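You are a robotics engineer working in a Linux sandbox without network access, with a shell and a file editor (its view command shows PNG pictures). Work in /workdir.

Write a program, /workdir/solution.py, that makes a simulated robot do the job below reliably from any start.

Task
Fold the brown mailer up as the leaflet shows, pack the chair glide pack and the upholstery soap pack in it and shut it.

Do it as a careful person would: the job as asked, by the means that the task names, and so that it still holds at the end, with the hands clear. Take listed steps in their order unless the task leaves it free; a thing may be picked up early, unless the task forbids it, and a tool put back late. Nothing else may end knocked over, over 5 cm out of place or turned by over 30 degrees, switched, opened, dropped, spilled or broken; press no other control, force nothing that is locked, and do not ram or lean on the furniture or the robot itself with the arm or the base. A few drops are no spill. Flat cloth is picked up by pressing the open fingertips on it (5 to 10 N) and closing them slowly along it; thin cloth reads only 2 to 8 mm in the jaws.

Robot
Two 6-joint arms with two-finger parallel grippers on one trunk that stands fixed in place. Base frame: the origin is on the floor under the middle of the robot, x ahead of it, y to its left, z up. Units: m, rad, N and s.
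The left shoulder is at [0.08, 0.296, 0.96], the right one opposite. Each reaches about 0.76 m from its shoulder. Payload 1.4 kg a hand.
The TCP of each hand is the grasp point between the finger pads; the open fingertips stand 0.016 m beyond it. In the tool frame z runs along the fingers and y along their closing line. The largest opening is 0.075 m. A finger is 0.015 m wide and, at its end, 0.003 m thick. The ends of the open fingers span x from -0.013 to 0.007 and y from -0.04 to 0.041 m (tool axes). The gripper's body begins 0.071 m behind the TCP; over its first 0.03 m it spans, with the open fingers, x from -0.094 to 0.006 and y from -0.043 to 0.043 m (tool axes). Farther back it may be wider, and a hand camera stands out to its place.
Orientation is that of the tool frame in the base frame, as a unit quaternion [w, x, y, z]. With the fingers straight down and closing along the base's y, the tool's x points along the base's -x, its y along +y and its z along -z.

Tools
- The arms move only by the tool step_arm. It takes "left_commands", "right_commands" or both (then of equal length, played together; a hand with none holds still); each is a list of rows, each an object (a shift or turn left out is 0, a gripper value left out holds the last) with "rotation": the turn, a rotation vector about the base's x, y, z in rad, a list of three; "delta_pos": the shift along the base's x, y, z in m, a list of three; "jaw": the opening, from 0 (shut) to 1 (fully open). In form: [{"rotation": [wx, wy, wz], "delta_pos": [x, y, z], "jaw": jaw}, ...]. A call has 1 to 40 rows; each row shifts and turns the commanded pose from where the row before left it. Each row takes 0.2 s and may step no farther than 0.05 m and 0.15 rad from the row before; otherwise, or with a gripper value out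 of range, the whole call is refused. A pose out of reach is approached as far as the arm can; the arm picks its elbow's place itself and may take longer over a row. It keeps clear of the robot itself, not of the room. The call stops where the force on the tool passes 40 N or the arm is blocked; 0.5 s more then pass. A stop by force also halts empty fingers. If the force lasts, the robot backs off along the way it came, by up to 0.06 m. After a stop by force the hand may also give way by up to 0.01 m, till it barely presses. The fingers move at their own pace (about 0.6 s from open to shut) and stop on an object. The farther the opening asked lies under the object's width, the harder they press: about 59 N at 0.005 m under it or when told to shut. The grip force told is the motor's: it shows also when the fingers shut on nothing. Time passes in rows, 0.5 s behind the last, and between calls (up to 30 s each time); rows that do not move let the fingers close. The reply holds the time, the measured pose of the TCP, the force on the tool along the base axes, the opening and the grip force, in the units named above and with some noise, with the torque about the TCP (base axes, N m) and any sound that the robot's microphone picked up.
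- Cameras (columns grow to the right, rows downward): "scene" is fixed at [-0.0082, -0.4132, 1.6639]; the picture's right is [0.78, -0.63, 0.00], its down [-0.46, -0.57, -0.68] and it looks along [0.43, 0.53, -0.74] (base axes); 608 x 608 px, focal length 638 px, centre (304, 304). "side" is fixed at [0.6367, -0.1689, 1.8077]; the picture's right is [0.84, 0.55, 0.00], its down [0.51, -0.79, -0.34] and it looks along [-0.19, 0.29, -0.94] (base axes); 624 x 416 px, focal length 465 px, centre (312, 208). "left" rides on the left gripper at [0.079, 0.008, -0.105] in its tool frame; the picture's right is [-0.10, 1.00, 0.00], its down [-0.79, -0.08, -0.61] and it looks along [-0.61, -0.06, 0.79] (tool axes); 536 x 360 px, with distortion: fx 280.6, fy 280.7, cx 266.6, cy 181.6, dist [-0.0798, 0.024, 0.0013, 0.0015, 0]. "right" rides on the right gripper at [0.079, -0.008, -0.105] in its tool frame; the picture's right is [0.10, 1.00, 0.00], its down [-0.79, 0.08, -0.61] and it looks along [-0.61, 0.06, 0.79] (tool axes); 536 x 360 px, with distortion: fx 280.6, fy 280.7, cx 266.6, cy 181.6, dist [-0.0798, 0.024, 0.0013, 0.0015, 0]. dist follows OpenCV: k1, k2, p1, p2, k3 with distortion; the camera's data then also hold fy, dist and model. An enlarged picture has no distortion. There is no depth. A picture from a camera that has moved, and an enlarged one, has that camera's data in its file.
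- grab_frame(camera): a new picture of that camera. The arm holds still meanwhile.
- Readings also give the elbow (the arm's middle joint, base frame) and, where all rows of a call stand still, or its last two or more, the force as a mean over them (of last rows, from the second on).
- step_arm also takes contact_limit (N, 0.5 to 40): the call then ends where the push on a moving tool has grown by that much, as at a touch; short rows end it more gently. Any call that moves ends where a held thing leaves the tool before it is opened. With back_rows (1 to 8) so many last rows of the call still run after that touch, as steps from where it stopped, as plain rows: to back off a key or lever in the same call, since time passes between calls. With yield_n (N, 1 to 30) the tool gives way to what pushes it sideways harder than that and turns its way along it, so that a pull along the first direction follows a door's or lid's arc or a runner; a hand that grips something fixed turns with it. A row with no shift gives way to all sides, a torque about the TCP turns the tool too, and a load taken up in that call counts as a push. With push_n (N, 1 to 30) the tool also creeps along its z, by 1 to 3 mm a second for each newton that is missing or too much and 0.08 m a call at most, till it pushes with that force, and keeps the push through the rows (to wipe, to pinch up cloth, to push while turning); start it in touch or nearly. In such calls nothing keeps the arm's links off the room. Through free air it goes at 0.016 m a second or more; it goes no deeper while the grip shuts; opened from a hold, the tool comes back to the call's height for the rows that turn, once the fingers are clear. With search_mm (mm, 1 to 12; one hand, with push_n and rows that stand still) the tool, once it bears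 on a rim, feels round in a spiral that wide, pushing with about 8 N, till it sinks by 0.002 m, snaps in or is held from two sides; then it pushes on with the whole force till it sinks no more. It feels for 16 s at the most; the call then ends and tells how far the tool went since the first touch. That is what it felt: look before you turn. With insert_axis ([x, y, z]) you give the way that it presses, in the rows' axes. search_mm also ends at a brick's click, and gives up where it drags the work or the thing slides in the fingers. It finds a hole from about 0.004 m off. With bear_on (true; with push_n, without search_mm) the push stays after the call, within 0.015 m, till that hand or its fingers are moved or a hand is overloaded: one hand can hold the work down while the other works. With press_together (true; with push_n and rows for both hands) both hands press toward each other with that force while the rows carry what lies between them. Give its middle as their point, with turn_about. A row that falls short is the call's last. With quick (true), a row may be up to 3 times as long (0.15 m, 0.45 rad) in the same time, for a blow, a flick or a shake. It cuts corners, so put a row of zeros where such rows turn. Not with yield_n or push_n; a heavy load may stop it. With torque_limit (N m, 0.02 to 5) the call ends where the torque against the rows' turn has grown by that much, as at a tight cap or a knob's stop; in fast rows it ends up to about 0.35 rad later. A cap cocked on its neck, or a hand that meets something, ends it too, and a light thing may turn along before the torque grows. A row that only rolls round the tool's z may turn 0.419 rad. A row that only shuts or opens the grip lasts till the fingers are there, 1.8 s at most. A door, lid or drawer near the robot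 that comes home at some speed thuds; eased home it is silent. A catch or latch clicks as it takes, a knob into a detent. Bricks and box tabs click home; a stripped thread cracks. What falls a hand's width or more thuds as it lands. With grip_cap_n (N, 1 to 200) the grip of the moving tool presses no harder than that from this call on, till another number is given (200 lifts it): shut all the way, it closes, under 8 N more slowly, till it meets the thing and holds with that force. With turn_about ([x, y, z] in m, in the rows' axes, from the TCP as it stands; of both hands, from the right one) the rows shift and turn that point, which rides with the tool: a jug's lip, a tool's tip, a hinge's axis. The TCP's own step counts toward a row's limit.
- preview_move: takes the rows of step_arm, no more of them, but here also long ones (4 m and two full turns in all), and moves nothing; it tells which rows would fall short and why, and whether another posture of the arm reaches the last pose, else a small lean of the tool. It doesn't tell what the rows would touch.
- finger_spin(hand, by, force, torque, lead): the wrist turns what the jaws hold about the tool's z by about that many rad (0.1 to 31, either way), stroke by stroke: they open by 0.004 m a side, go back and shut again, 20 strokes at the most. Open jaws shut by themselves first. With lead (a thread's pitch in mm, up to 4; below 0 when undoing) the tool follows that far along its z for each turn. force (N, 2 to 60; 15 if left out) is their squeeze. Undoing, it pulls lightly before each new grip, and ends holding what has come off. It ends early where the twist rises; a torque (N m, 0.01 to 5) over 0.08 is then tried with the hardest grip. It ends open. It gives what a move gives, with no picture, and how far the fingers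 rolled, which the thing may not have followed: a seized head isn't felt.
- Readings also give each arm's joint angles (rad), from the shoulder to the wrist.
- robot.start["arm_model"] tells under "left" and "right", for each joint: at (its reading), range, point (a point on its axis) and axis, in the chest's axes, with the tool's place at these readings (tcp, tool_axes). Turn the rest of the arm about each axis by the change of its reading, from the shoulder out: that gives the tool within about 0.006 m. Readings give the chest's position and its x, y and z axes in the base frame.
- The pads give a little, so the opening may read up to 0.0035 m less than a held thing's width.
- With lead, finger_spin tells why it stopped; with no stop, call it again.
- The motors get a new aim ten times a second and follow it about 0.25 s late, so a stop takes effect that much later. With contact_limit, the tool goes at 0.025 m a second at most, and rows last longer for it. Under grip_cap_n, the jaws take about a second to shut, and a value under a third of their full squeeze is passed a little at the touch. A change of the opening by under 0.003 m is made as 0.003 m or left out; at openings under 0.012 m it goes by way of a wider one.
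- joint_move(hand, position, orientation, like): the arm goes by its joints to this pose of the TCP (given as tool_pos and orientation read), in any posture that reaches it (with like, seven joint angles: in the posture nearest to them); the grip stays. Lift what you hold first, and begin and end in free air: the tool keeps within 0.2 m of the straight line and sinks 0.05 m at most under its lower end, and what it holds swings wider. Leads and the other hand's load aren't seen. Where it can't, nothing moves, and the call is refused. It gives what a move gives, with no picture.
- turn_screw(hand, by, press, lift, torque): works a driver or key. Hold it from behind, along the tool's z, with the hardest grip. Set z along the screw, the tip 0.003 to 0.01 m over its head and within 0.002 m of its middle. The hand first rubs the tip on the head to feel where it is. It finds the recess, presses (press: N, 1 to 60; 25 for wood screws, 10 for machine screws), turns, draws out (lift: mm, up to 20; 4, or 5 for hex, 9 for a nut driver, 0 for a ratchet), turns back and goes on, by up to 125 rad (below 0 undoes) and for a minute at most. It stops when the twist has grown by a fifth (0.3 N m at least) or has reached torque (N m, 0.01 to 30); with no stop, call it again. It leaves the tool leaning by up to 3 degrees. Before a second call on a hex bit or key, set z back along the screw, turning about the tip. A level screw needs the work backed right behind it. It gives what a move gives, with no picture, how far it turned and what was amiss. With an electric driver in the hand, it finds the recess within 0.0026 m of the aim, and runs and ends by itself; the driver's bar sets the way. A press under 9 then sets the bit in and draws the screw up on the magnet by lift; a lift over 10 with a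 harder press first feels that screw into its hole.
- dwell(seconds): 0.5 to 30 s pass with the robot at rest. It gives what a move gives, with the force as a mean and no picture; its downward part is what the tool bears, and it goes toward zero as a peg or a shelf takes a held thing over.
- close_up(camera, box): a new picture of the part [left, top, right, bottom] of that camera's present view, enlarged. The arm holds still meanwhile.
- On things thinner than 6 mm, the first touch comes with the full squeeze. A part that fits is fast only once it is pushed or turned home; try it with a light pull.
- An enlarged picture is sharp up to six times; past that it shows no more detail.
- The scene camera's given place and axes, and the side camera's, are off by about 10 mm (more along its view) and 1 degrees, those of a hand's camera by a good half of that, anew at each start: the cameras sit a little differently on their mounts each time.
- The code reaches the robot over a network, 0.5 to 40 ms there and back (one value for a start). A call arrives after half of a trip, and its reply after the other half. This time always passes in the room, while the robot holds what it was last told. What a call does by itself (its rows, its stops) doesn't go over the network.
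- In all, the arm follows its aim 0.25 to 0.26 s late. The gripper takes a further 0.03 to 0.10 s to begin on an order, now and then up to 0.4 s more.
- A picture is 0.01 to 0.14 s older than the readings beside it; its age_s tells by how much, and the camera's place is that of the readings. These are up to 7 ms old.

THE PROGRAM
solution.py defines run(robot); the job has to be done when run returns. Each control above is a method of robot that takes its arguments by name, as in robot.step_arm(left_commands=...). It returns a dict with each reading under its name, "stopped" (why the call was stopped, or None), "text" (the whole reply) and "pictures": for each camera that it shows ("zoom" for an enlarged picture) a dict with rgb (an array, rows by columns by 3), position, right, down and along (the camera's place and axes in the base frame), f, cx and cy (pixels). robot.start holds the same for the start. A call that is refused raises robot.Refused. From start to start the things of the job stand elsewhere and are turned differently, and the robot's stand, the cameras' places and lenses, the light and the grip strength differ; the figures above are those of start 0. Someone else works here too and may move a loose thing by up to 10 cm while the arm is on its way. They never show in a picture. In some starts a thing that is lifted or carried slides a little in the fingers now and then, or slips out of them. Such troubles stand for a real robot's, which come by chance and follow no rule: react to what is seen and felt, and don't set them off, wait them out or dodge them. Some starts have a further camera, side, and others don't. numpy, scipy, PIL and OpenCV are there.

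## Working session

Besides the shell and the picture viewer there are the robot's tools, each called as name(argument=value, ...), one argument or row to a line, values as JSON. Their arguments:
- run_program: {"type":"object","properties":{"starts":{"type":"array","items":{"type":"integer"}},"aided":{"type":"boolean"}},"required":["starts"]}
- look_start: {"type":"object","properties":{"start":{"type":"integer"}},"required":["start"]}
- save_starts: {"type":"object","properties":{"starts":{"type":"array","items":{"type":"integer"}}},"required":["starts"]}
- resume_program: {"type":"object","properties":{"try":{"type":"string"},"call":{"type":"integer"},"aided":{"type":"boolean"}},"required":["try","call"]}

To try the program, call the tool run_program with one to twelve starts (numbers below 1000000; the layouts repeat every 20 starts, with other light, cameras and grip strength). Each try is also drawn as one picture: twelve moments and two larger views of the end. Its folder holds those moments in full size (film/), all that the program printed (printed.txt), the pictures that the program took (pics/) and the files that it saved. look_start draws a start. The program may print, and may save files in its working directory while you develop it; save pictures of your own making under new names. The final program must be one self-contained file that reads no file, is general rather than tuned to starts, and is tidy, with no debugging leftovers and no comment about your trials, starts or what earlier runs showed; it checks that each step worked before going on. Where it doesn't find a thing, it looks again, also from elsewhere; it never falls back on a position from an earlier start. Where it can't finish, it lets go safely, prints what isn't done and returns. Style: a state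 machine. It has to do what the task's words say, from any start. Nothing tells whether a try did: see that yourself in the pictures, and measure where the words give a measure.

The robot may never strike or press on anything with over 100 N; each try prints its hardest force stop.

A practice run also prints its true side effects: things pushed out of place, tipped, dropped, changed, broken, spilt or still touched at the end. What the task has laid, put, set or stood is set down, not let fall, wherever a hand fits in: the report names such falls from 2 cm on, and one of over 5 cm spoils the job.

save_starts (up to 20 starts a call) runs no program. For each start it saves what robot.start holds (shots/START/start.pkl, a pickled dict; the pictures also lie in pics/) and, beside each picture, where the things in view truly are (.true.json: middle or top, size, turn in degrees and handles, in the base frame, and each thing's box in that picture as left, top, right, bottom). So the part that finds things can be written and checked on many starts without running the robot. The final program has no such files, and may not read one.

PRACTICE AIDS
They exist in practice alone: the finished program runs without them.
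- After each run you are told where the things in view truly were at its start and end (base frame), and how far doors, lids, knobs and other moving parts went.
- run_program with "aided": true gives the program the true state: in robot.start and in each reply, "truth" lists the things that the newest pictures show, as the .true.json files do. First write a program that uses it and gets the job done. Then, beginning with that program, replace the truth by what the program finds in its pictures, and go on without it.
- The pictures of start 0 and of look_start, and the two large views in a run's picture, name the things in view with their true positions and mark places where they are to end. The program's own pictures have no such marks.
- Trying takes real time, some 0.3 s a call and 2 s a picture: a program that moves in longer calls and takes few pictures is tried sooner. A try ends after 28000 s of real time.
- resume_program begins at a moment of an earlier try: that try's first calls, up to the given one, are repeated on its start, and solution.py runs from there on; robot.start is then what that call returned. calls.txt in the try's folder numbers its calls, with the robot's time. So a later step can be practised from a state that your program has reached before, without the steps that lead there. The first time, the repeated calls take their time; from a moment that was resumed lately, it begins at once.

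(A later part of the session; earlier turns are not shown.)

```bash
cd /workdir/dev; cat c7_job.py
```

```text
# ------------------------------------------------------------------ the job

FRONT_END, BACK_END = -1, 1
END = {FRONT_END: "front", BACK_END: "back"}
SWIVELS = (0, 0.5, -0.5)

# The outline of the shut fingers, in millimetres from their tip.
SHUT_FINGERS = np.vstack([np.linspace(a, b, 12) * (1, s, 1) for s in (1, -1) for a, b in (
    ((7, 2, 0), (9, 8, -29)), ((-6, 2, 0), (-34, 8, -29)), ((9, 8, -29), (10, 22, -70)),
    ((-34, 8, -29), (-83, 22, -70)))])


def touching(box, name, u, v, tool, gap=0.0):
    """Where the shut fingertips are when the fingers just touch a panel's outer face, and the way into it."""
    axes = box.frame(name)[0]
    points = SHUT_FINGERS @ (axes.T @ tool).T + (u, v, 0)
    outline = PANELS[name][3].astype(np.float32)
    over = [cv2.pointPolygonTest(outline, (point[0], point[1]), False) >= 0 for point in points]
    return box.on(name, u, v, -points[over, 2].max() - gap), axes[:, 2]


def outer_pad(box, s, u, z, roll, pitch, opening):
    """The pose in which the end of the outer finger's pad is at (u, z), across a side wall."""
    return box.at(s * (u - opening / 2 * cos(roll)), 0, z + opening / 2 * sin(roll)), box.hand(s * roll, pitch)


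def tipped(box, tilt, lift):
    """The mailer with its floor tilted, standing on its front wall's edge, which rises by the angle lift."""
    axes = box.axes @ rot_x(rad(tilt))
    crease = box.at(0, -119 + 62.5 * cos(lift), 62.5 * sin(lift))
    return Mailer(crease + 0.0565 * axes[:, 1], axes, box.angles)


def carried(pose, before, after):
    """Where a hand must be that held the mailer in this pose before it was moved."""
    change = after.axes @ before.axes.T
    return after.centre + change @ (pose[0] - before.centre), change @ pose[1]


def overlooking(tip, tool):
    """The pose short of a grasp from which the hand's camera sees the whole of a pack."""
    return tip + 0.055 * EZ - 0.045 * tool[:, 2] * (1, 1, 0), tool


class Job(Hands):
    """The steps of the job, each with its own motions."""

    def __init__(self, robot):
        super().__init__(robot)
        self.found = self.calibrated = self.pressed = False
        self.locked = set()
        self.slides = 0
        self.packs = [Pack("chair glide pack", (0.085, 0.05, 0.019), "red"),
                      Pack("upholstery soap pack", (0.075, 0.045, 0.018), "purple")]

    def held_creases(self):
        """The creases that the locked side walls hold, which need no measuring."""
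        return [name for name in CREASES for s in self.locked
                if name in END.values() or name.startswith(NAME[s]) and "wing" not in name]

    def check(self, *moved):
        self.look(moved, self.held_creases())

    def expect(self, angles):
        self.box = self.box.bent(angles)

    def site(self, x, beside, turned=0.0):
        """The mailer at that distance from the robot, that far left of the mat's middle and turned to the right."""
        return Mailer(vec(x, self.mat[1] + beside, self.box.centre[2]), rot_z(-rad(90 + turned)), self.box.angles)

    def far_left(self):
        """From 0 to 1: how hard it is for the right hand to reach the mat."""
        return np.interp(self.mat[1], (0.2, 0.3), (0, 1))

    def site_for(self, s):
        """Where the mailer stands while this hand works on its side."""
        if s == LEFT:
            return self.site(WORK_X, -0.08, -4 * self.far_left())
        return self.site(WORK_X, np.clip(0.2 - self.mat[1], -0.07, -0.005))

    def flat_site(self):
        """Where the flat blank has most room; with its right flap raised it can lie farther right."""
        return self.site(min(WORK_X, self.mat[0] - 0.085), -0.07 if self.box.flap(RIGHT) > 30 else -0.015)

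    def lies_at(self, site, slack=1.0):
        return (np.linalg.norm(site.centre - self.box.centre) < 0.016 * np.sqrt(slack)
                and abs(wrap(site.yaw - self.box.yaw)) < 0.08 * slack)

    def slide(self, s, site):
        """Slide the mailer to a site by the wall that this hand holds, and hold it down there."""
        path, start = self.path(s).line(force=np.zeros(3), rows=2), self.box
        grasp = path.tip, path.tool
        for f in parts(1 + int(np.linalg.norm(site.centre - start.centre) / 0.008 + abs(wrap(site.yaw - start.yaw)) / 0.05)):
            path.line(*carried(grasp, start, start.toward(site, f)), rows=1)
        self.box = Mailer(site.centre, site.axes, start.angles)
        self.go(path.wait(2).line(force=-10 * EZ, rows=2).wait(2))

    def free_hands(self):
        if self.holding:
            for s in list(self.holding):
                self.let_go(s)
            self.check()

    # Finding the blank and laying it ready

    def find(self):
        self.box = None
        for swivel in SWIVELS:
            self.stand_by(swivel)
            for camera in ("left", "right", "scene"):
                view = self.view(camera)
                blank = blank_in_view(find_blank(view, TABLE_GUESS), view)
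                if blank is not None:
                    self.box = Mailer(vec(*blank.centre[:2], TABLE_GUESS), rot_z(blank.yaw))
                    self.sight_blank(3)
                    self.found = True
                    return
        raise Unfinished("the mailer was not found")

    def centred(self):
        """Tell whether the blank lies at its site; if it slides badly, near it will do."""
        return self.lies_at(self.flat_site(), 1 + self.slides // 3)

    def centre(self):
        """Slide the blank to its site under the fingertips: of both hands, or of the left one past a raised flap.

        The card falls behind the fingers, so they aim beyond the site.
        """
        start, site = self.box, self.flat_site()
        distance = np.linalg.norm(site.centre - start.centre) + 0.12 * abs(wrap(site.yaw - start.yaw))
        goal = start.toward(site, 1.18 + 0.004 / distance)
        self.slides += 1
        spots = {s: [(s * 122, 0), (s * 114, 86), (s * 104, 185)] for s in self.arms}
        if start.flap(RIGHT) > 30:
            spots = {LEFT: [(0, 52)]}

        def pose(s, choice, box, height=3):
            spot, lean = choice
            return box.at(*spot, height), leaning_home(self.arms[s], start.toward(goal, 0.5).at(*spot, 0), lean)

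        chosen = {s: easiest(self.arms[s], [(spot, lean) for lean in (12, 24, 36) for spot in spots[s]],
                             lambda choice: [pose(s, choice, box, height) for box in (start, goal) for height in (3, 70)])
                  for s in spots}
        self.fly(*(self.path(s).grip(0).travel(*pose(s, chosen[s], start, 70)) for s in chosen))
        paths = {s: self.path(s).line(*pose(s, chosen[s], start, 15), rows=4).line(*pose(s, chosen[s], start), rows=3)
                 .line(force=-6 * EZ, rows=3) for s in chosen}
        ends = {s: pose(s, chosen[s], goal)[0] for s in chosen}
        for s, path in paths.items():
            path.line(force=-6 * EZ + 3 * (ends[s] - path.tip) / max(np.linalg.norm(ends[s] - path.tip), 0.005), rows=2)
            for f in parts(14):
                path.line(*pose(s, chosen[s], start.toward(goal, f)), rows=1)
        self.box = Mailer(site.centre, site.axes, start.angles)
        self.go(*(path.wait(2) for path in paths.values()))
        lags = {s: (ends[s] - self.arms[s].tip()[0]) * (1, 1, 0) for s in chosen}
        self.go(*(self.path(s).line(ends[s] + lags[s], rows=3).wait(2).line(ends[s], force=-6 * EZ, rows=1)
                  .line(force=np.zeros(3), rows=2).line(ends[s] + 0.07 * EZ, rows=4) for s in chosen))
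        self.look(fixed=CREASES)

    def calibrate_fully(self):
        self.stand_by()
        self.sight_blank(8)
        sighted = self.box
        self.look(fixed=CREASES)
        self.calibrated = np.linalg.norm(self.box.centre - sighted.centre) < 0.005

    # Folding

    def stroke_flap(self, s, stroke):
        """Hold the floor down and move the edge of an inner wall with the pad of the outer finger.

        Each part of the stroke gives the pad's place, its push inward and downward, and the number of rows.
        """
        box = self.box
        if self.holding.get(-s) != "floor":
            self.press(-s, -s * 30, 10)

        def pad(u, z):
            return outer_pad(box, s, u, z, 7, pitch, 45)

        pitch = easiest(self.arms[s], (0, 10, 20, 30), lambda pitch: [
            outer_pad(box, s, u, z, 7, pitch, 45) for u, z in ((229, 0), (135, 40), (200, 100))])
        self.fly(self.path(s).grip(45).swing(*pad(229, 70)))
        path = self.path(s).line(*pad(229, 8)).wait(1)
        for u, z, inward, down, rows in stroke:
            path.line(*pad(u, z), force=box.way(-s * inward, 0, -down), rows=rows)
        self.go(self.backed_out(path, 0.1))

    def crease_flap(self, s):
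        """Lift the edge off the mat and push it inward, so slowly that only the first of its two close creases gives."""
        self.stroke_flap(s, [(228, 0, 0, 2.5, 4), (223, 0, 4, 2, 5), (223, -1, 3, 7, 3), (222, -1, 6, 7, 2),
                             (222, 0, 5, 1, 2), (221, 20, 4.2, 0, 2), (213, 46, 4.2, 0.4, 5), (206, 54, 5.2, 1.3, 10),
                             (198, 55, 6.5, 2.2, 16), (184, 63, 3, 1.5, 4), (184, 63, 3, 1.5, 2), (220, 58, 0, 0, 4)])
        self.expect({NAME[s] + " top": 20})
        self.check(NAME[s] + " top")

    def raise_flap(self, s):
        """Reach under the creased inner wall and bend it up, so that it can be taken hold of."""
        arc = [(160 + 63 * cos(angle), 63 * sin(angle) - 20, 2 * (angle < 60), 0, 1)
               for angle in np.linspace(20, 100, 15)]
        self.stroke_flap(s, [(228, 1, 0, 0, 1), *arc, (136, 36, 1.5, 0, 3), (136, 36, 1.5, 0, 8), (165, 42, 0, 0, 3),
                             (207, 36, 0, 0, 4)])
        self.expect({NAME[s] + " top": 55 - self.box.angles[NAME[s] + " inner"]})
        self.slides = 0
        self.let_go(-s)
        self.check(NAME[s] + " top")

    def fold_front_and_back(self):
        """Carry the blank tilted by its left flap, crease the front wall, and swing the back wall over."""
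        start = self.box
        site = self.site(WORK_X - 0.015, -0.075, np.interp(self.mat[1], (0.17, 0.3), (0, 10)))
        goal = self.site_for(LEFT)
        flap = max(start.flap(LEFT), 66)

        def on_flap(box, pitch, off=0.0, angle=flap):
            """The flap is held steeper than it rests, which keeps the wrist over the mat."""
            tool = box.hand(flap - 88, pitch)
            return box.at(-157 - 36 * cos(angle), 15, 1.5 + 36 * sin(angle)) - off * tool[:, 2], tool

        pitch = easiest(self.arms[LEFT], (-2, 4, 10, 16), lambda pitch: [
            on_flap(box, pitch, off) for box in (start, site, goal) for off in (0, 0.05)])
        self.pinch(LEFT, *on_flap(start, pitch, angle=(flap + start.flap(LEFT)) / 2), 58, 0.05, "flap")
        grasp = on_flap(start, pitch)

        def tilt(path, box, angle, lift):
            return path.line(*carried(grasp, start, tipped(box, angle, lift)), rows=1)

        def behind_lid(floor, angle, back, v):
            """The pose of the right hand's shut fingers behind the lid."""
            steep = angle + back
            rise, swing = np.interp(steep, (100, 150), (28, 42)), np.interp(steep, (55, 155), (15, 20))
            roll = np.interp(steep, (55, 155), (20, 70))
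            tool = site.axes @ tool_axes(vec(-cos(rise) * cos(swing), cos(rise) * sin(swing), -sin(rise)),
                                         vec(0, -cos(roll), -sin(roll)))
            return floor.bent({"back": back}).on("lid", 52, v, np.interp(steep, (55, 120, 155), (-14, -7, -3))), tool

        def swing_back(first, last):
            path = self.path(RIGHT)
            for back in sweep(first, last, 14):
                path.line(*behind_lid(site, 0, back, np.interp(back, (90, 140), (205, 165))), rows=1)
            return path

        left = self.path(LEFT)
        for f in parts(12):
            tilt(left, start.toward(site, f), 30 * f, 30 * f)
        self.box = site
        self.go(left.wait(1))

        pin, tool = site.at(35, -85, 3), site.hand(20, 9, 85)
        self.go(self.come_to(RIGHT, pin - 0.025 * tool[:, 2], tool, 0, 0.055))
        left = self.path(LEFT)
        for f in parts(6):
            tilt(left, site, 30 + 10 * f, 30 - 30 * f)
        self.go(left, self.path(RIGHT).line(pin, rows=6).line(force=-8 * EZ, rows=3).wait(1))
        left = self.path(LEFT)
        for angle in sweep(40, 55, 8):
            tilt(left, site, angle, 0)
        self.go(left.wait(2))
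        self.robot.dwell(seconds=15)
        left = self.path(LEFT)
        for f in parts(5):
            tilt(left, site, 55 - f, 28 * f)
        self.go(left, self.backed_out(self.path(RIGHT).wait(2).line(force=np.zeros(3), rows=2), 0.11).wait(1))

        self.go(self.come_to(RIGHT, *behind_lid(tipped(site, 54, 28), 54, -9, 250), 0, 0.1))
        left, right = self.path(LEFT), self.path(RIGHT)
        for f in parts(16):
            angle, lift = 54 * (1 - f), 28 * max(0, 1 - 2 * f)
            tilt(left, site, angle, lift)
            right.line(*behind_lid(tipped(site, angle, lift), angle, 99 * f - 9, 250 - 45 * f), rows=1)
        self.go(left.wait(2), right.wait(2))
        self.go(swing_back(90, 157).wait(2))
        self.robot.dwell(seconds=25)
        right = swing_back(157, 80)
        self.go(right.line(right.tip - 0.09 * right.tool[:, 2]))
        self.rest(RIGHT)
        left = self.path(LEFT)
        for f in parts(8):
            tilt(left, site.toward(goal, f), 0, 0)
        self.go(left.wait(1))
        self.box = goal.bent({"front": 29, "back": 81})
        self.let_go(LEFT)
        self.check("front", "back")

    def hold_front(self, s):
        """Stand the front wall upright with this hand, slide the mailer to where the other works, and hold it."""
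        if self.holding.get(s) == "front wall":
            return
        self.free_hands()

        def pose(box, angle, off=0.0):
            box = box.bent({"front": angle})
            return (box.on("front", s * 50, -84.5, THICK / 2 - off),
                    box.frame("front")[0] @ rot_x(HALF_PI) @ box.axes.T @ box.hand(s * 29, 0, s * 90))

        box, resting = self.box, self.box.angles["front"]
        angle = max(resting, min(resting + 30, 62))
        self.pinch(s, *pose(box, angle, 28 * np.tan(rad(angle - resting))), 41, 0.055, "front wall")
        path = self.path(s).line(*pose(box, angle), rows=3).line(force=-6 * EZ * (angle < 80), rows=2)
        for step in sweep(angle, 91, 6):
            path.line(*pose(box, step))
        self.go(path)
        self.expect({"front": 90})
        self.slide(s, self.site_for(-s))
        self.check()

    def push_over(self, s, name, pose, first, last, force):
        """Push a panel round with the shut fingers, hold it there till its crease has set, and let it come back."""
        def at(angle, gap=0.0):
            angles, u, v, tool = pose(angle)
            tip, inward = touching(self.box.bent(angles), name, u, v, tool, gap)
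            return tip, tool, inward
< truncated lines 312-533 >
...elf.find_pack(pack)
                continue
            self.fly(self.path(RIGHT).grip(75).travel(*overlooking(*grasp[:2])))
            expected = pack.centre
            if not pack.locate([self.view("right")], height, lambda point: np.linalg.norm(point - expected) < 0.15):
                self.find_pack(pack)
                continue
            grasp = self.grasp_for(pack, 0.004)
            if grasp and np.linalg.norm(pack.centre - expected) < 0.012:
                break
        else:
            raise Unfinished(f"the {pack.name} cannot be taken hold of")
        tip, tool, lean = grasp
        if np.linalg.norm(turn_of(tool @ arm.tip(planned=True)[1].T)) > 0.3:
            self.fly(self.path(RIGHT).travel(*overlooking(tip, tool)))
        self.take(pack, tip, tool)
        self.go(self.path(RIGHT).line(tip + 0.055 * EZ))
        return lean

    def take(self, pack, tip, tool):
        """Lower the open fingers round a pack, shut them, and check that they hold it by its width."""
        self.go(self.path(RIGHT).line(tip + 0.025 * EZ, tool).line(tip, speed=0.03).wait(2))
        self.go(self.path(RIGHT).grip(0, 7), grip_cap_n=30)
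        self.holding[RIGHT], pack.taken_at = pack, (tip, tool)
        if abs(self.arms[RIGHT].width + 0.001 - pack.size[1]) > 0.005:
            raise Unfinished(f"the {pack.name} was missed")

    def set_down(self, pack, tip, tool):
        """Lower the held pack till it bears on the mailer's floor, and let go of it."""
        path = self.path(RIGHT).line(tip + 0.012 * EZ, tool)
        self.go(path.wait(2))
        tip = tip + np.clip(path.tip - self.arms[RIGHT].tip()[0], -0.006, 0.006) * (0.7, 0.7, 0)
        path = self.path(RIGHT).line(tip, speed=0.02).line(force=-1.5 * EZ, rows=2).wait(1)
        self.go(path.line(force=np.zeros(3), rows=1).line(path.tip + 0.001 * EZ))
        self.go(self.path(RIGHT).grip(1000 * pack.size[1] + 9, 5))
        del self.holding[RIGHT]

    def lies_inside(self, pack, u, roll):
        """Look down into the mailer and tell whether a pack lies on its floor."""
        box = self.box
        self.fly(self.path(RIGHT).line(box.at(u, -6, 105), box.hand(roll, 31), speed=0.08).grip(75, 2))
        view = self.view("right")
        return pack.locate([view.hide(box.walls_toward(view.place))], box.centre[2] + THICK / 1000,
                           lambda point: np.all(np.abs(box.local(point)[:2]) < (85, 60)))

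    def stow(self, pack, u, roll):
        """Set a pack down on the mailer's floor, clear of where the wings and the tuck flap come in."""
        self.make_room()
        box = self.box
        if pack.taken_at is None or not self.lies_inside(pack, u, roll):
            lean = self.pick(pack)
            pitch = np.clip(lean, 29, 36 - roll / 4)
            tool, z = box.hand(roll, pitch), 7 + 40 * sin(abs(lean - pitch)) + 25 * sin(roll)
            path = self.path(RIGHT).travel(box.at(225, -8, z + 85), tool)
            self.go(path.line(box.at(u, 0, z + 80), speed=0.1).wait(2))
            self.set_down(pack, box.at(u, 5, z), tool)
        pack.packed = self.lies_inside(pack, u, roll)
        corners = box.local(pack.corners())
        if pack.packed and (np.abs(corners[:, 0]).max() > 80 or corners[:, 1].min() < -51):
            skew = wrap(2 * (pack.yaw - box.yaw - HALF_PI)) / 2
            tool, z = box.hand(roll, 32), 8 + 25 * sin(roll)
            self.go(self.path(RIGHT).grip(1000 * pack.size[1] + 14, 2))
            self.take(pack, box.at(*box.local(pack.centre)[:2] + (0, 3), z), rot_z(np.clip(skew, -0.3, 0.3)) @ tool)
            self.set_down(pack, box.at(u, 5, z), tool)
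            pack.packed = self.lies_inside(pack, u, roll)
        self.fly(self.path(RIGHT).line(box.at(195, -20, 135), speed=0.12))
        self.check()

    # Shutting

    def hold_side(self, s, site=None):
        """Take a side wall between the fingers, slide the mailer to its site and hold it down."""
        if self.holding.get(s) == "side wall":
            return
        self.free_hands()
        self.pinch(s, self.box.at(s * 89.8, -17, 43), self.box.hand(s * 2, 40), 38, 0.052, "side wall", 0.006, 0.013)
        self.slide(s, site or (self.site_for(LEFT) if s == RIGHT else self.site(WORK_X, -0.08)))
        self.check()

    def fold_tuck(self):
        self.hold_side(LEFT)
        start = self.box

        def pose(tuck, lid):
            box = start.bent({"tuck": tuck, "lid": lid})
            return (box.on("tuck", 48, 259.5),
                    box.frame("tuck")[0] @ tool_axes(-vec(sin(65), cos(65), 0), vec(cos(65), -sin(65), 0)))

        tuck, lid = start.angles["tuck"], start.angles["lid"]
        self.pinch(RIGHT, *pose(tuck, lid), 52, 0.07, "tuck flap")
        path = self.path(RIGHT)
        for f in parts(12):
            path.line(*pose(tuck + f * (105 - tuck), lid + f * (-25 - lid)))
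        self.go(path.wait(2))
        self.robot.dwell(seconds=15)
        path = self.path(RIGHT)
        for f in parts(6):
            path.line(*pose(105 - 45 * f, 25 * f - 25))
        self.go(path.wait(1).grip(38, 4).line(path.tip - 0.07 * path.tool[:, 2]), may_lose=True)
        del self.holding[RIGHT]
        self.expect({"tuck": 58, "lid": 0})
        self.check("tuck")

    def fold_wing(self, s):
        self.hold_side(-s)
        name, box = NAME[s] + " wing", self.box

        def pose(angle):
            tool = box.hand(s * np.interp(angle, (0, 160), (46, 55)), np.interp(angle, (0, 90, 160), (10, 35, 50)))
            return {name: angle}, s * 121, 182, tool

        first = box.angles[name] - 4
        self.push_over(s, name, pose, first, 162, lambda angle: 2.3 * min(1, (angle - first) / 20))
        self.expect({name: 88})
        self.check(name)

    def shut(self):
        """Straddle lid and tuck flap with one hand, bring the flap in behind the front wall, and press the lid home."""
        self.free_hands()
        box, arm = self.box, self.arms[LEFT]
        # One finger of the right hand bears on the side wall, clear of the lid; the other hangs outside.
        top, tool = box.at(96, 0, 60.5), box.hand(45, 15)
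        path = self.come_to(RIGHT, top + 0.015 * EZ, tool, 16, 0.05)
        self.go(path.line(top, rows=4).line(force=-14 * EZ, rows=3).wait(1))
        self.holding[RIGHT] = "wall's top"

        def tool_at(pitch):
            return box.axes @ rot_x(rad(pitch)) @ box.axes.T @ box.hand(-22, 0, -90)

        def straddle(lid, tuck, down, pitch, slack):
            bent, across = box.bent({"lid": lid, "tuck": tuck}), box.way(0, cos(pitch), sin(pitch))
            front, normal = bent.on("tuck", 0, 229.5 + down, 0), bent.frame("lid")[0][:, 2]
            opening = np.clip(1000 * (bent.on("lid", 0, 0, 0) - front) @ normal / (across @ normal) + slack, 10, 72)
            return front + across * opening / 2000, tool_at(pitch), opening

        def on_lid(lid, along, opening, pitch):
            rear = box.bent({"lid": lid}).on("lid", 0, 119.4 + along, 0)
            return rear - box.way(0, cos(pitch), sin(pitch)) * opening / 2000, tool_at(pitch), opening

        def follow(offset, tip, tool, opening, down):
            """Go on to a pose; give the offset that makes up for how far the hand was pushed off it."""
            self.go(self.path(LEFT).grip(opening).line(tip + offset, tool, force=-down * EZ, rows=3).wait(1),
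                    may_lose=True)
            return np.clip(0.85 * offset + 0.6 * (tip - arm.tip()[0]), -0.025, 0.025)

        # Each stage: lid, tuck flap, the front finger's place on it, pitch, slack in the jaws, and the push down.
        # Once both fingertips bear on the card, the hand rolls with the lid so that they need not slide.
        stages = np.array([(box.angles["lid"], box.angles["tuck"], 33, 6, 18, 0), (7, 88, 33, 5, 18, 3),
                           (9, 102, 35, 3, 13, 3.5), (12, 109, 38, 3, 1, 4), (22, 119, 44, 3, -1, 5.5),
                           (35, 122, 44, 8, -1, 5), (51, 123, 44, 21, -1, 4), (66, 123, 43, 35, -1, 3.5)])
        tip, tool, opening = straddle(*stages[0, :5])
        above = tip + 0.023 * EZ
        self.fly(self.path(LEFT).grip(opening).swing(above + box.way(-0.1, 0, 0), tool).line(above))
        offset = np.zeros(3)
        for before, after in zip(stages, stages[1:]):
            for stage in before + np.outer(parts(3), after - before):
                offset = follow(offset, *straddle(*stage[:5]), stage[5])
        for stage in ((71, 69, 45, 24), (72, 69, 54, 14), (74, 68, 66, 7), (79, 66, 72, 5), (85, 64, 72, 5),
                      (90, 64, 72, 5)):
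            offset = follow(offset, *on_lid(*stage), 4.5)
        self.go(self.path(LEFT).line(force=-5 * EZ, rows=2).wait(3))
        self.robot.dwell(seconds=20)
        path = self.path(LEFT).line(force=np.zeros(3), rows=2)
        self.go(path.line(path.tip + 0.09 * EZ), may_lose=True)
        self.expect({"lid": 90, "tuck": 89, "left wing": 89, "right wing": 89})
        self.let_go(RIGHT)
        self.check_lid()

    def check_lid(self):
        """Measure the lid; where it seems to have sunk between the walls, it is shut."""
        self.check("lid")
        self.expect({"lid": min(self.box.angles["lid"], 90)})

    def press_lid(self):
        """Press the lid the rest of the way down, near its front edge."""
        top, tool = self.box.on("lid", 0, 212, 0), self.box.hand(-20, 15)
        path = self.come_to(LEFT, top + 0.008 * EZ, tool, 0, 0.06).line(self.box.at(0, -36, 64), force=-6 * EZ, rows=8)
        self.go(path.wait(2))
        self.robot.dwell(seconds=20)
        self.go(self.backed_out(self.path(LEFT).line(force=np.zeros(3), rows=2), 0.14))
        self.expect({"lid": 90})
        self.check_lid()
        self.pressed = True

    # After a step has failed

    def withdraw(self):
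        """Let go of everything, setting a pack down first, and take both hands up."""
        for s in sorted(self.arms, key=lambda s: s in self.holding):
            arm, held = self.arms[s], self.holding.pop(s, None)
            if isinstance(held, Pack) and arm.width > 0.015:
                self.put_back(*held.taken_at)
            arm.give_in()
            self.go(self.path(s).wait(3), may_lose=True)
            path = self.path(s).grip(1000 * arm.width + 20, 4)
            if path.tip[2] < TABLE_GUESS + 0.12:
                path.reachable_part(path.tip - path.tool[:, 2] * 0.11)
            self.go(path, may_lose=True)

    def put_back(self, tip, tool):
        """Set the held pack down where it was taken from."""
        path = self.path(RIGHT)
        if np.linalg.norm((path.tip - tip)[:2]) > 0.05:
            path.reachable_part(vec(*path.tip[:2], tip[2] + 0.09)).travel(tip + 0.055 * EZ, tool)
        self.go(path.line(tip + 0.012 * EZ, tool).line(tip, speed=0.02).wait(2), may_lose=True)

    def search(self):
        """Look for the mailer from farther away, from one place after the other, and measure it anew."""
        loose = [name for name in CREASES if name not in self.held_creases() and "inner" not in name]
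        last = self.box
        for swivel in SWIVELS:
            self.stand_by(swivel)
            self.box = find_nearby(last, [self.view(NAME[s]) for s in self.arms])
            if attempt(self, "look again", partial(self.check, *loose)):
                return
            self.box = last
        raise Unfinished("the mailer was lost from sight")

    def recover(self):
        self.withdraw()
        if self.calibrated:
            self.search()
        else:
            self.found = False


class State:
    """A state of the job: what is done in it, when it is over, and the state to go back to if it fails."""

    def __init__(self, name, act, is_over, back_to=None, tries=3):
        self.name, self.act, self.is_over = name, act, is_over
        self.back_to, self.tries = back_to or name, tries


def make_states(job):
    def bent(name, least):
        return lambda: job.box.angles[name] >= least

    def flap_bent(s, least):
        return lambda: job.box.flap(s) >= least

    def first_folds(s):
        crease = State(f"crease the {NAME[s]} flap", partial(job.crease_flap, s), flap_bent(s, 12), tries=8)
        return [crease, State(f"raise the {NAME[s]} flap", partial(job.raise_flap, s), flap_bent(s, 42), crease.name, 4)]

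    states = [State("find the mailer", job.find, lambda: job.found, tries=5),
              State("lay it ready", job.centre, job.centred, "find the mailer", 5),
              State("calibrate", job.calibrate_fully, lambda: job.calibrated and job.centred(), "find the mailer")]
    states += first_folds(RIGHT) + [State("make room on the left", job.centre, job.centred, tries=4)] + first_folds(LEFT)
    states += [State("fold the front and back walls", job.fold_front_and_back, bent("back", 55))]
    for s in (LEFT, RIGHT):
        side = NAME[s]
        states += [State(f"fold the {side} {END[end]} ear", partial(job.fold_ear, s, end),
                         bent(f"{side} {END[end]} ear", 78)) for end in (BACK_END, FRONT_END)]
        states += [State(f"fold the {side} flap", partial(job.fold_flap, s), flap_bent(s, 88)),
                   State(f"stand the back wall up for the {side} wall", partial(job.straighten_back, s),
                         bent("back", 79)),
                   State(f"lock the {side} wall", partial(job.roll_side, s), lambda s=s: s in job.locked,
                         f"fold the {side} back ear", 5)]
    states += [State(f"pack the {pack.name}", partial(job.stow, pack, u, roll), lambda pack=pack: pack.packed, tries=5)
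               for pack, u, roll in zip(job.packs, (-37, 27), (12, 0))]
    return states + [State("fold the left wing", partial(job.fold_wing, LEFT), bent("left wing", 78)),
                     State("fold the tuck flap", job.fold_tuck, bent("tuck", 45)),
                     State("fold the right wing", partial(job.fold_wing, RIGHT), bent("right wing", 78)),
                     State("shut the lid", job.shut, bent("lid", 70), "fold the left wing"),
                     State("press the lid home", job.press_lid, lambda: job.pressed and job.box.angles["lid"] >= 84)]


def attempt(job, name, act):
    """Do something; tell whether it ran to its end."""
    try:
        act()
    except (Unfinished, job.robot.Refused) as trouble:
        print(f"{name}: {trouble}")
        return False
    return True


def work(job, states, index=0):
    """Go through the states; give those that are left undone."""
    names = [state.name for state in states]
    while index < len(states):
        state = states[index]
        if state.is_over():
            index += 1
            continue
        if not state.tries:
            break
        state.tries -= 1
        job.enter(state, index)
        if not (attempt(job, state.name, state.act) or any(attempt(job, "recover", job.recover) for _ in range(3))):
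            break
        if not state.is_over():
            index = names.index(state.back_to)
    return names[index:]
```

```bash
cd /workdir/dev; sed -n 305,540p c7_job.py
```

```text
    def push_over(self, s, name, pose, first, last, force):
        """Push a panel round with the shut fingers, hold it there till its crease has set, and let it come back."""
        def at(angle, gap=0.0):
            angles, u, v, tool = pose(angle)
            tip, inward = touching(self.box.bent(angles), name, u, v, tool, gap)
            return tip, tool, inward

        tip, tool, _ = at(first - 4, 8)
        path = self.come_to(s, tip, tool, 0, 0.04)
        for angle in sweep(first, last, int((last - first) / 7)):
            tip, tool, inward = at(angle)
            path.line(tip, tool, force=force(angle) * inward)
        self.go(path.wait(2))
        self.robot.dwell(seconds=15)
        path, free = self.path(s), 0.65 * (last - 12) - 5
        for angle in sweep(last, free + 3, 5):
            tip, tool, inward = at(angle)
            path.line(tip, tool, force=force(last) * inward * max(0, angle - free - 15) / 60)
        self.go(self.backed_out(path.line(at(free, 6)[0]), max(0.11, path.tip[2] - self.box.centre[2] + 0.03)))

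    def brace_back(self, s):
        """Press the floor with this hand so that its body keeps the loose back wall from tipping forward."""
        if not self.lies_at(self.site_for(-s), 4):
            self.hold_front(s)
        if self.holding.get(s) != "floor":
            self.free_hands()
            self.press(s, s * 30, 10, [(25, 20)])

    def fold_ear(self, s, end):
        if end == BACK_END and not self.locked:
            self.brace_back(-s)
        else:
            self.hold_front(-s)
        name, box = f"{NAME[s]} {END[end]} ear", self.box
        back = box.angles["back"]

        def front_pose(angle):
            tool = box.hand(s * 15, np.interp(angle, (0, 70, 150), (21, 18, 12)))
            return {name: angle}, s * np.interp(angle, (0, 60), (130.3, 126.3)), -90.5, tool

        def back_pose(angle):
            """The hand winds between the wing and the flap, and a loose back wall gives way to it."""
            roll, pitch, spin, loaded = (np.interp(angle, (-4, 10, 25, 45, 70, 160), values) for values in (
                (42, 40, 36, 32, 16, 18), (14, 11, 26, 32, 46, 45), (12, -8, -13, -14, -13, 0), (81, 81, 81, 81, 80, 60)))
            wall = back if self.locked else np.interp(angle - box.angles[name], (0, 10), (back, loaded))
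            return ({name: angle, "back": wall}, s * np.interp(angle, (0, 60), (130.3, 126.3)), 90.5,
                    box.hand(s * roll, pitch, s * spin))

        first = max(0, box.angles[name] - 5)
        self.push_over(s, name, back_pose if end == BACK_END else front_pose, first, 160,
                       lambda angle: 1.5 * min(1, (angle - first) / 20))
        self.expect({name: 90, "back": back if self.locked or end == FRONT_END else 65})
        if self.holding[-s] == "floor":
            self.let_go(-s)
        self.check(name, *[NAME[s] + " wing"] * (end == BACK_END))

    def fold_flap(self, s):
        self.hold_front(-s)
        top, inner, box = NAME[s] + " top", NAME[s] + " inner", self.box
        first, kink = box.flap(s), box.angles[inner]

        def pose(angle):
            return ({top: angle - kink, inner: kink}, s * 205, 0,
                    box.hand(s * np.interp(angle, (50, 100, 160), (24, 10, 8)), 25))

        self.push_over(s, inner, pose, first, 168, lambda angle: 3 * min(1, (angle - first) / 70))
        self.expect({top: 102 - kink})
        self.check(top)

    def straighten_back(self, s):
        """Nudge the lid forward till the back wall stands upright."""
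        self.hold_front(-s)
        box, tool = self.box, self.box.hand(s * 55, 22, s * 70)

        def behind(angle, gap):
            return box.bent({"back": angle}).on("lid", s * 64, 238, -gap)

        self.fly(self.path(s).swing(box.at(s * 160, 0, 200), tool))
        path = self.come_to(s, behind(box.angles["back"], 20), tool, 0, 0.05)
        for angle in np.linspace(box.angles["back"], 98, 6):
            path.line(behind(angle, 12))
        path.wait(5).line(behind(76, 16))
        self.go(path.line(path.tip - 0.06 * tool[:, 2]))
        self.expect({"back": 83})
        self.check("back")

    def tip_up(self, s):
        """Tip the mailer by its front wall till a finger fits under this side wall; give the place of the wall's end."""
        box, holder = self.box, self.arms[-s]
        first, axes = holder.tip()
        end = start = box.on(NAME[s] + " outer", s * 157, 0, 0)
        for _ in range(3):
            missing = 21 - box.local(end)[2]
            if missing > 4:
                path = self.path(-s).line(force=-3 * EZ, rows=2)
                self.go(path.swivel(box.at(-s * 93, 0, 0), box.way(0, -s * missing / 250, 0), 3).wait(2))
                tip, tool = holder.tip()
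                end = tip + tool @ axes.T @ (start - first)
        return box.local(end)[::2] * (s, 1)

    def roll_side(self, s):
        """Raise a side wall over its ears, roll the inner wall down inside, and squeeze till the tabs lock."""
        self.hold_front(-s)
        box, side = self.box, NAME[s]
        held, force = self.arms[-s].tip(planned=True), self.arms[-s].force

        def pad(u, z, roll, opening):
            return outer_pad(box, s, u, z, roll, 28, opening)

        def behind_wall(angle, gap=0):
            out, reach = np.interp(angle, (15, 45), (7, 2.5)) + gap, np.interp(angle, (45, 90), (50, 48))
            return pad(93.3 + reach * cos(angle) + out * sin(angle), 1.5 + reach * sin(angle) - out * cos(angle), 45, 75)

        first = box.angles[side + " outer"]
        if first < 25:
            u, z = self.tip_up(s)
            self.go(self.come_to(s, *pad(u + 19 - z, 8, 45, 75), 75, 0.09).line(*pad(u - 8, 8, 45, 75), rows=3).wait(1))
        else:
            self.go(self.come_to(s, *behind_wall(first, 7), 75, 0.09))
        path = self.path(s)
        for angle in sweep(max(first, 15), 90, 13):
            path.line(*behind_wall(angle), force=2 * box.way(-s * sin(angle), 0, cos(angle)))
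        self.go(path.wait(2), self.path(-s).wait(3).line(*held, force=force, rows=4), may_lose=True)
        if np.linalg.norm(self.arms[s].tip()[0] - path.tip) > 0.022:
            raise Unfinished(f"the {side} wall does not rise")
        path = self.path(s)
        for roll, opening in ((37, 70), (29, 64), (21, 58), (14, 54), (9, 50)):
            path.grip(opening).line(*pad(95.5, 50, roll, opening))
        path.wait(3)
        for z, opening, roll, down, rows in ((50, 50, 7, 3, 2), (42, 49, 6, 5, 2), (34, 48, 5, 6, 2), (26, 46, 4, 7, 3),
                                             (18, 44, 3, 6.5, 3), (10, 42, 2, 5.5, 3)):
            path.grip(opening).line(*pad(95.5, z - opening * sin(roll), roll, opening),
                                    force=box.way(-s * 1.5, 0, -down), rows=rows)
        self.go(path.wait(3), may_lose=True)
        self.heard = ""
        self.go(self.path(s).line(force=-2 * EZ, rows=2).grip(27).line(*pad(95.5, 15, 1, 27), rows=3).wait(1),
                may_lose=True)
        self.go(self.path(s).grip(0).line(*pad(95.5, 15, 1, 10), force=np.zeros(3), rows=2).wait(6), may_lose=True)
        doubled = 0.006 < self.arms[s].width < 0.012
        # The pad's friction draws the inner wall down, so that its tabs sink into the slots.
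        self.go(self.path(s).wait(3).line(*pad(95.5, 4, 1, 10), force=-14 * EZ, rows=6).wait(3),
                grip_cap_n=5, may_lose=True)
        self.go(self.path(s).line(force=-5 * EZ, rows=3).wait(12).line(force=np.zeros(3), rows=3),
                grip_cap_n=1, may_lose=True)
        self.go(self.path(s).grip(26, 5), may_lose=True)
        self.go(self.backed_out(self.path(s), 0.12), grip_cap_n=FULL_GRIP, may_lose=True)
        if doubled and "click" not in self.heard:
            top, tool = box.at(s * 88, 0, 67), box.hand(s * 20, 20)
            path = self.come_to(s, top + 0.012 * EZ, tool, 0, 0.03).line(top, rows=4).line(force=-14 * EZ, rows=3)
            self.go(path.wait(5).line(force=np.zeros(3), rows=2).grip(14, 3).line(top + 0.05 * EZ))
        self.expect({side + " outer": 89.6, side + " top": 84, side + " inner": 95.5, side + " front ear": 90,
                     side + " back ear": 90, "front": 90, "back": 89.5})
        if doubled and "click" in self.heard:
            self.locked.add(s)
            self.check()
        else:
            self.check(side + " outer", side + " inner", side + " top", "back")

    # Packing

    def make_room(self):
        """Stand the folded mailer where the right hand reaches into it, and let go of it."""
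        far = self.far_left()
        goal = self.site(WORK_X - 0.02 * far, -0.08 - 0.03 * far, -28 * far)
        if not self.lies_at(goal):
            if LEFT in self.holding:
                self.slide(LEFT, goal)
            else:
                self.hold_side(RIGHT, goal)
        self.free_hands()

    def find_pack(self, pack):
        """Look for a pack on the table beside the mat, from one place after the other."""
        height, arm = self.box.centre[2], self.arms[RIGHT]

        def outside(point):
            return np.any(np.abs(self.box.local(point)[:2]) > (95, 60)) and point[1] < self.mat[1] + 0.245

        for x, beside, heading in ((-0.06, -0.36, 0), (-0.06, -0.46, 0.2), (-0.08, -0.3, -0.6), (-0.12, -0.3, 0.6)):
            tip = vec(np.clip(self.mat[0] + x, 0.33, 0.47), self.mat[1] + beside, height + 0.19)
            tool = easiest(arm, [rot_z(heading) @ rot_y(-rad(lean)) @ DOWN for lean in (10, 20, 30)],
                           lambda tool: [(tip, tool)])
            self.fly(self.path(RIGHT).grip(75).travel(tip, tool).wait(1))
            if pack.locate([self.view("right")], height, outside):
                return
        self.rest(RIGHT)
        if not pack.locate([self.view(camera) for camera in ("left", "scene")], height, outside):
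            raise Unfinished(f"the {pack.name} was not found")

    def grasp_for(self, pack, least_room):
        """The pose in which the hand best takes a pack by its long sides and its lean along the pack, or None."""
        best = np.inf, None
        for lean, across, half_turn in product((32, 27, 36, 22, 39, 42, 45, 47), (0, 4, -4, 8, -8, 12, -12), (0, np.pi)):
            tool = pack.axes @ rot_z(half_turn) @ rot_x(rad(across)) @ rot_y(-rad(lean)) @ DOWN
            tip = pack.centre + EZ * (0.033 * sin(abs(across)) - 0.0025) + 0.005 * tool[:, 2] * (1, 1, 0)
            room = min(room_at(self.arms[RIGHT], place, tool) for place in (tip, tip + 0.05 * EZ, overlooking(tip, tool)[0]))
            camera = self.box.local(tip + tool @ vec(0.09, 0, -0.13))
            cost = abs(lean - 32) + 2 * max(0, lean - 35) + 1.5 * abs(across) + 330 * max(0, 0.036 - room)
            if room > least_room and cost < best[0] and np.any(np.abs(camera[:2]) > (175, 100)):
                best = cost, (tip, tool, lean)
        return best[1]

    def turn_pack(self, pack):
        """Push the nearer end of a pack round, so that it points more toward the right shoulder."""
        arm = self.arms[RIGHT]
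        home = (arm_root(arm.hand) - pack.centre) * (1, 1, 0)
        along, across = (axis * np.sign(axis @ home) for axis in pack.axes.T[:2])
        first = pack.centre + 0.36 * pack.size[0] * along - (pack.size[1] / 2 + 0.012) * across - 0.001 * EZ
        pivot = pack.centre - 0.04 * along
        way = [pivot + turn(rad(angle) * np.cross(along, across)) @ (first - pivot) for angle in range(0, 36, 7)]
        tool = easiest(arm, [leaning_home(arm, first, lean) for lean in (20, 26, 32, 38, 44)],
                       lambda tool: [(first - 0.012 * across + height * EZ, tool) for height in (0, 0.05)])
        self.fly(self.path(RIGHT).grip(0).travel(first - 0.012 * across + 0.05 * EZ, tool))
        path = self.path(RIGHT).line(first - 0.012 * across, speed=0.05)
        for point in way:
            path.line(point, speed=0.03)
        self.go(path.wait(2).line(way[-2]).line(path.tip + 0.06 * EZ))

    def pick(self, pack):
        """Take a pack up; give the lean of the hand that holds it."""
        arm, height = self.arms[RIGHT], self.box.centre[2]
        self.find_pack(pack)
        for _ in range(6):
            crosswise = abs(pack.axes[:, 0] @ unit((pack.centre - arm_root(arm.hand)) * (1, 1, 0))) < 0.8
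            grasp = self.grasp_for(pack, 0.025 if crosswise else 0.004)
            if grasp is None:
                self.turn_pack(pack)
                self.find_pack(pack)
                continue
            self.fly(self.path(RIGHT).grip(75).travel(*overlooking(*grasp[:2])))
            expected = pack.centre
            if not pack.locate([self.view("right")], height, lambda point: np.linalg.norm(point - expected) < 0.15):
                self.find_pack(pack)
                continue
            grasp = self.grasp_for(pack, 0.004)
```

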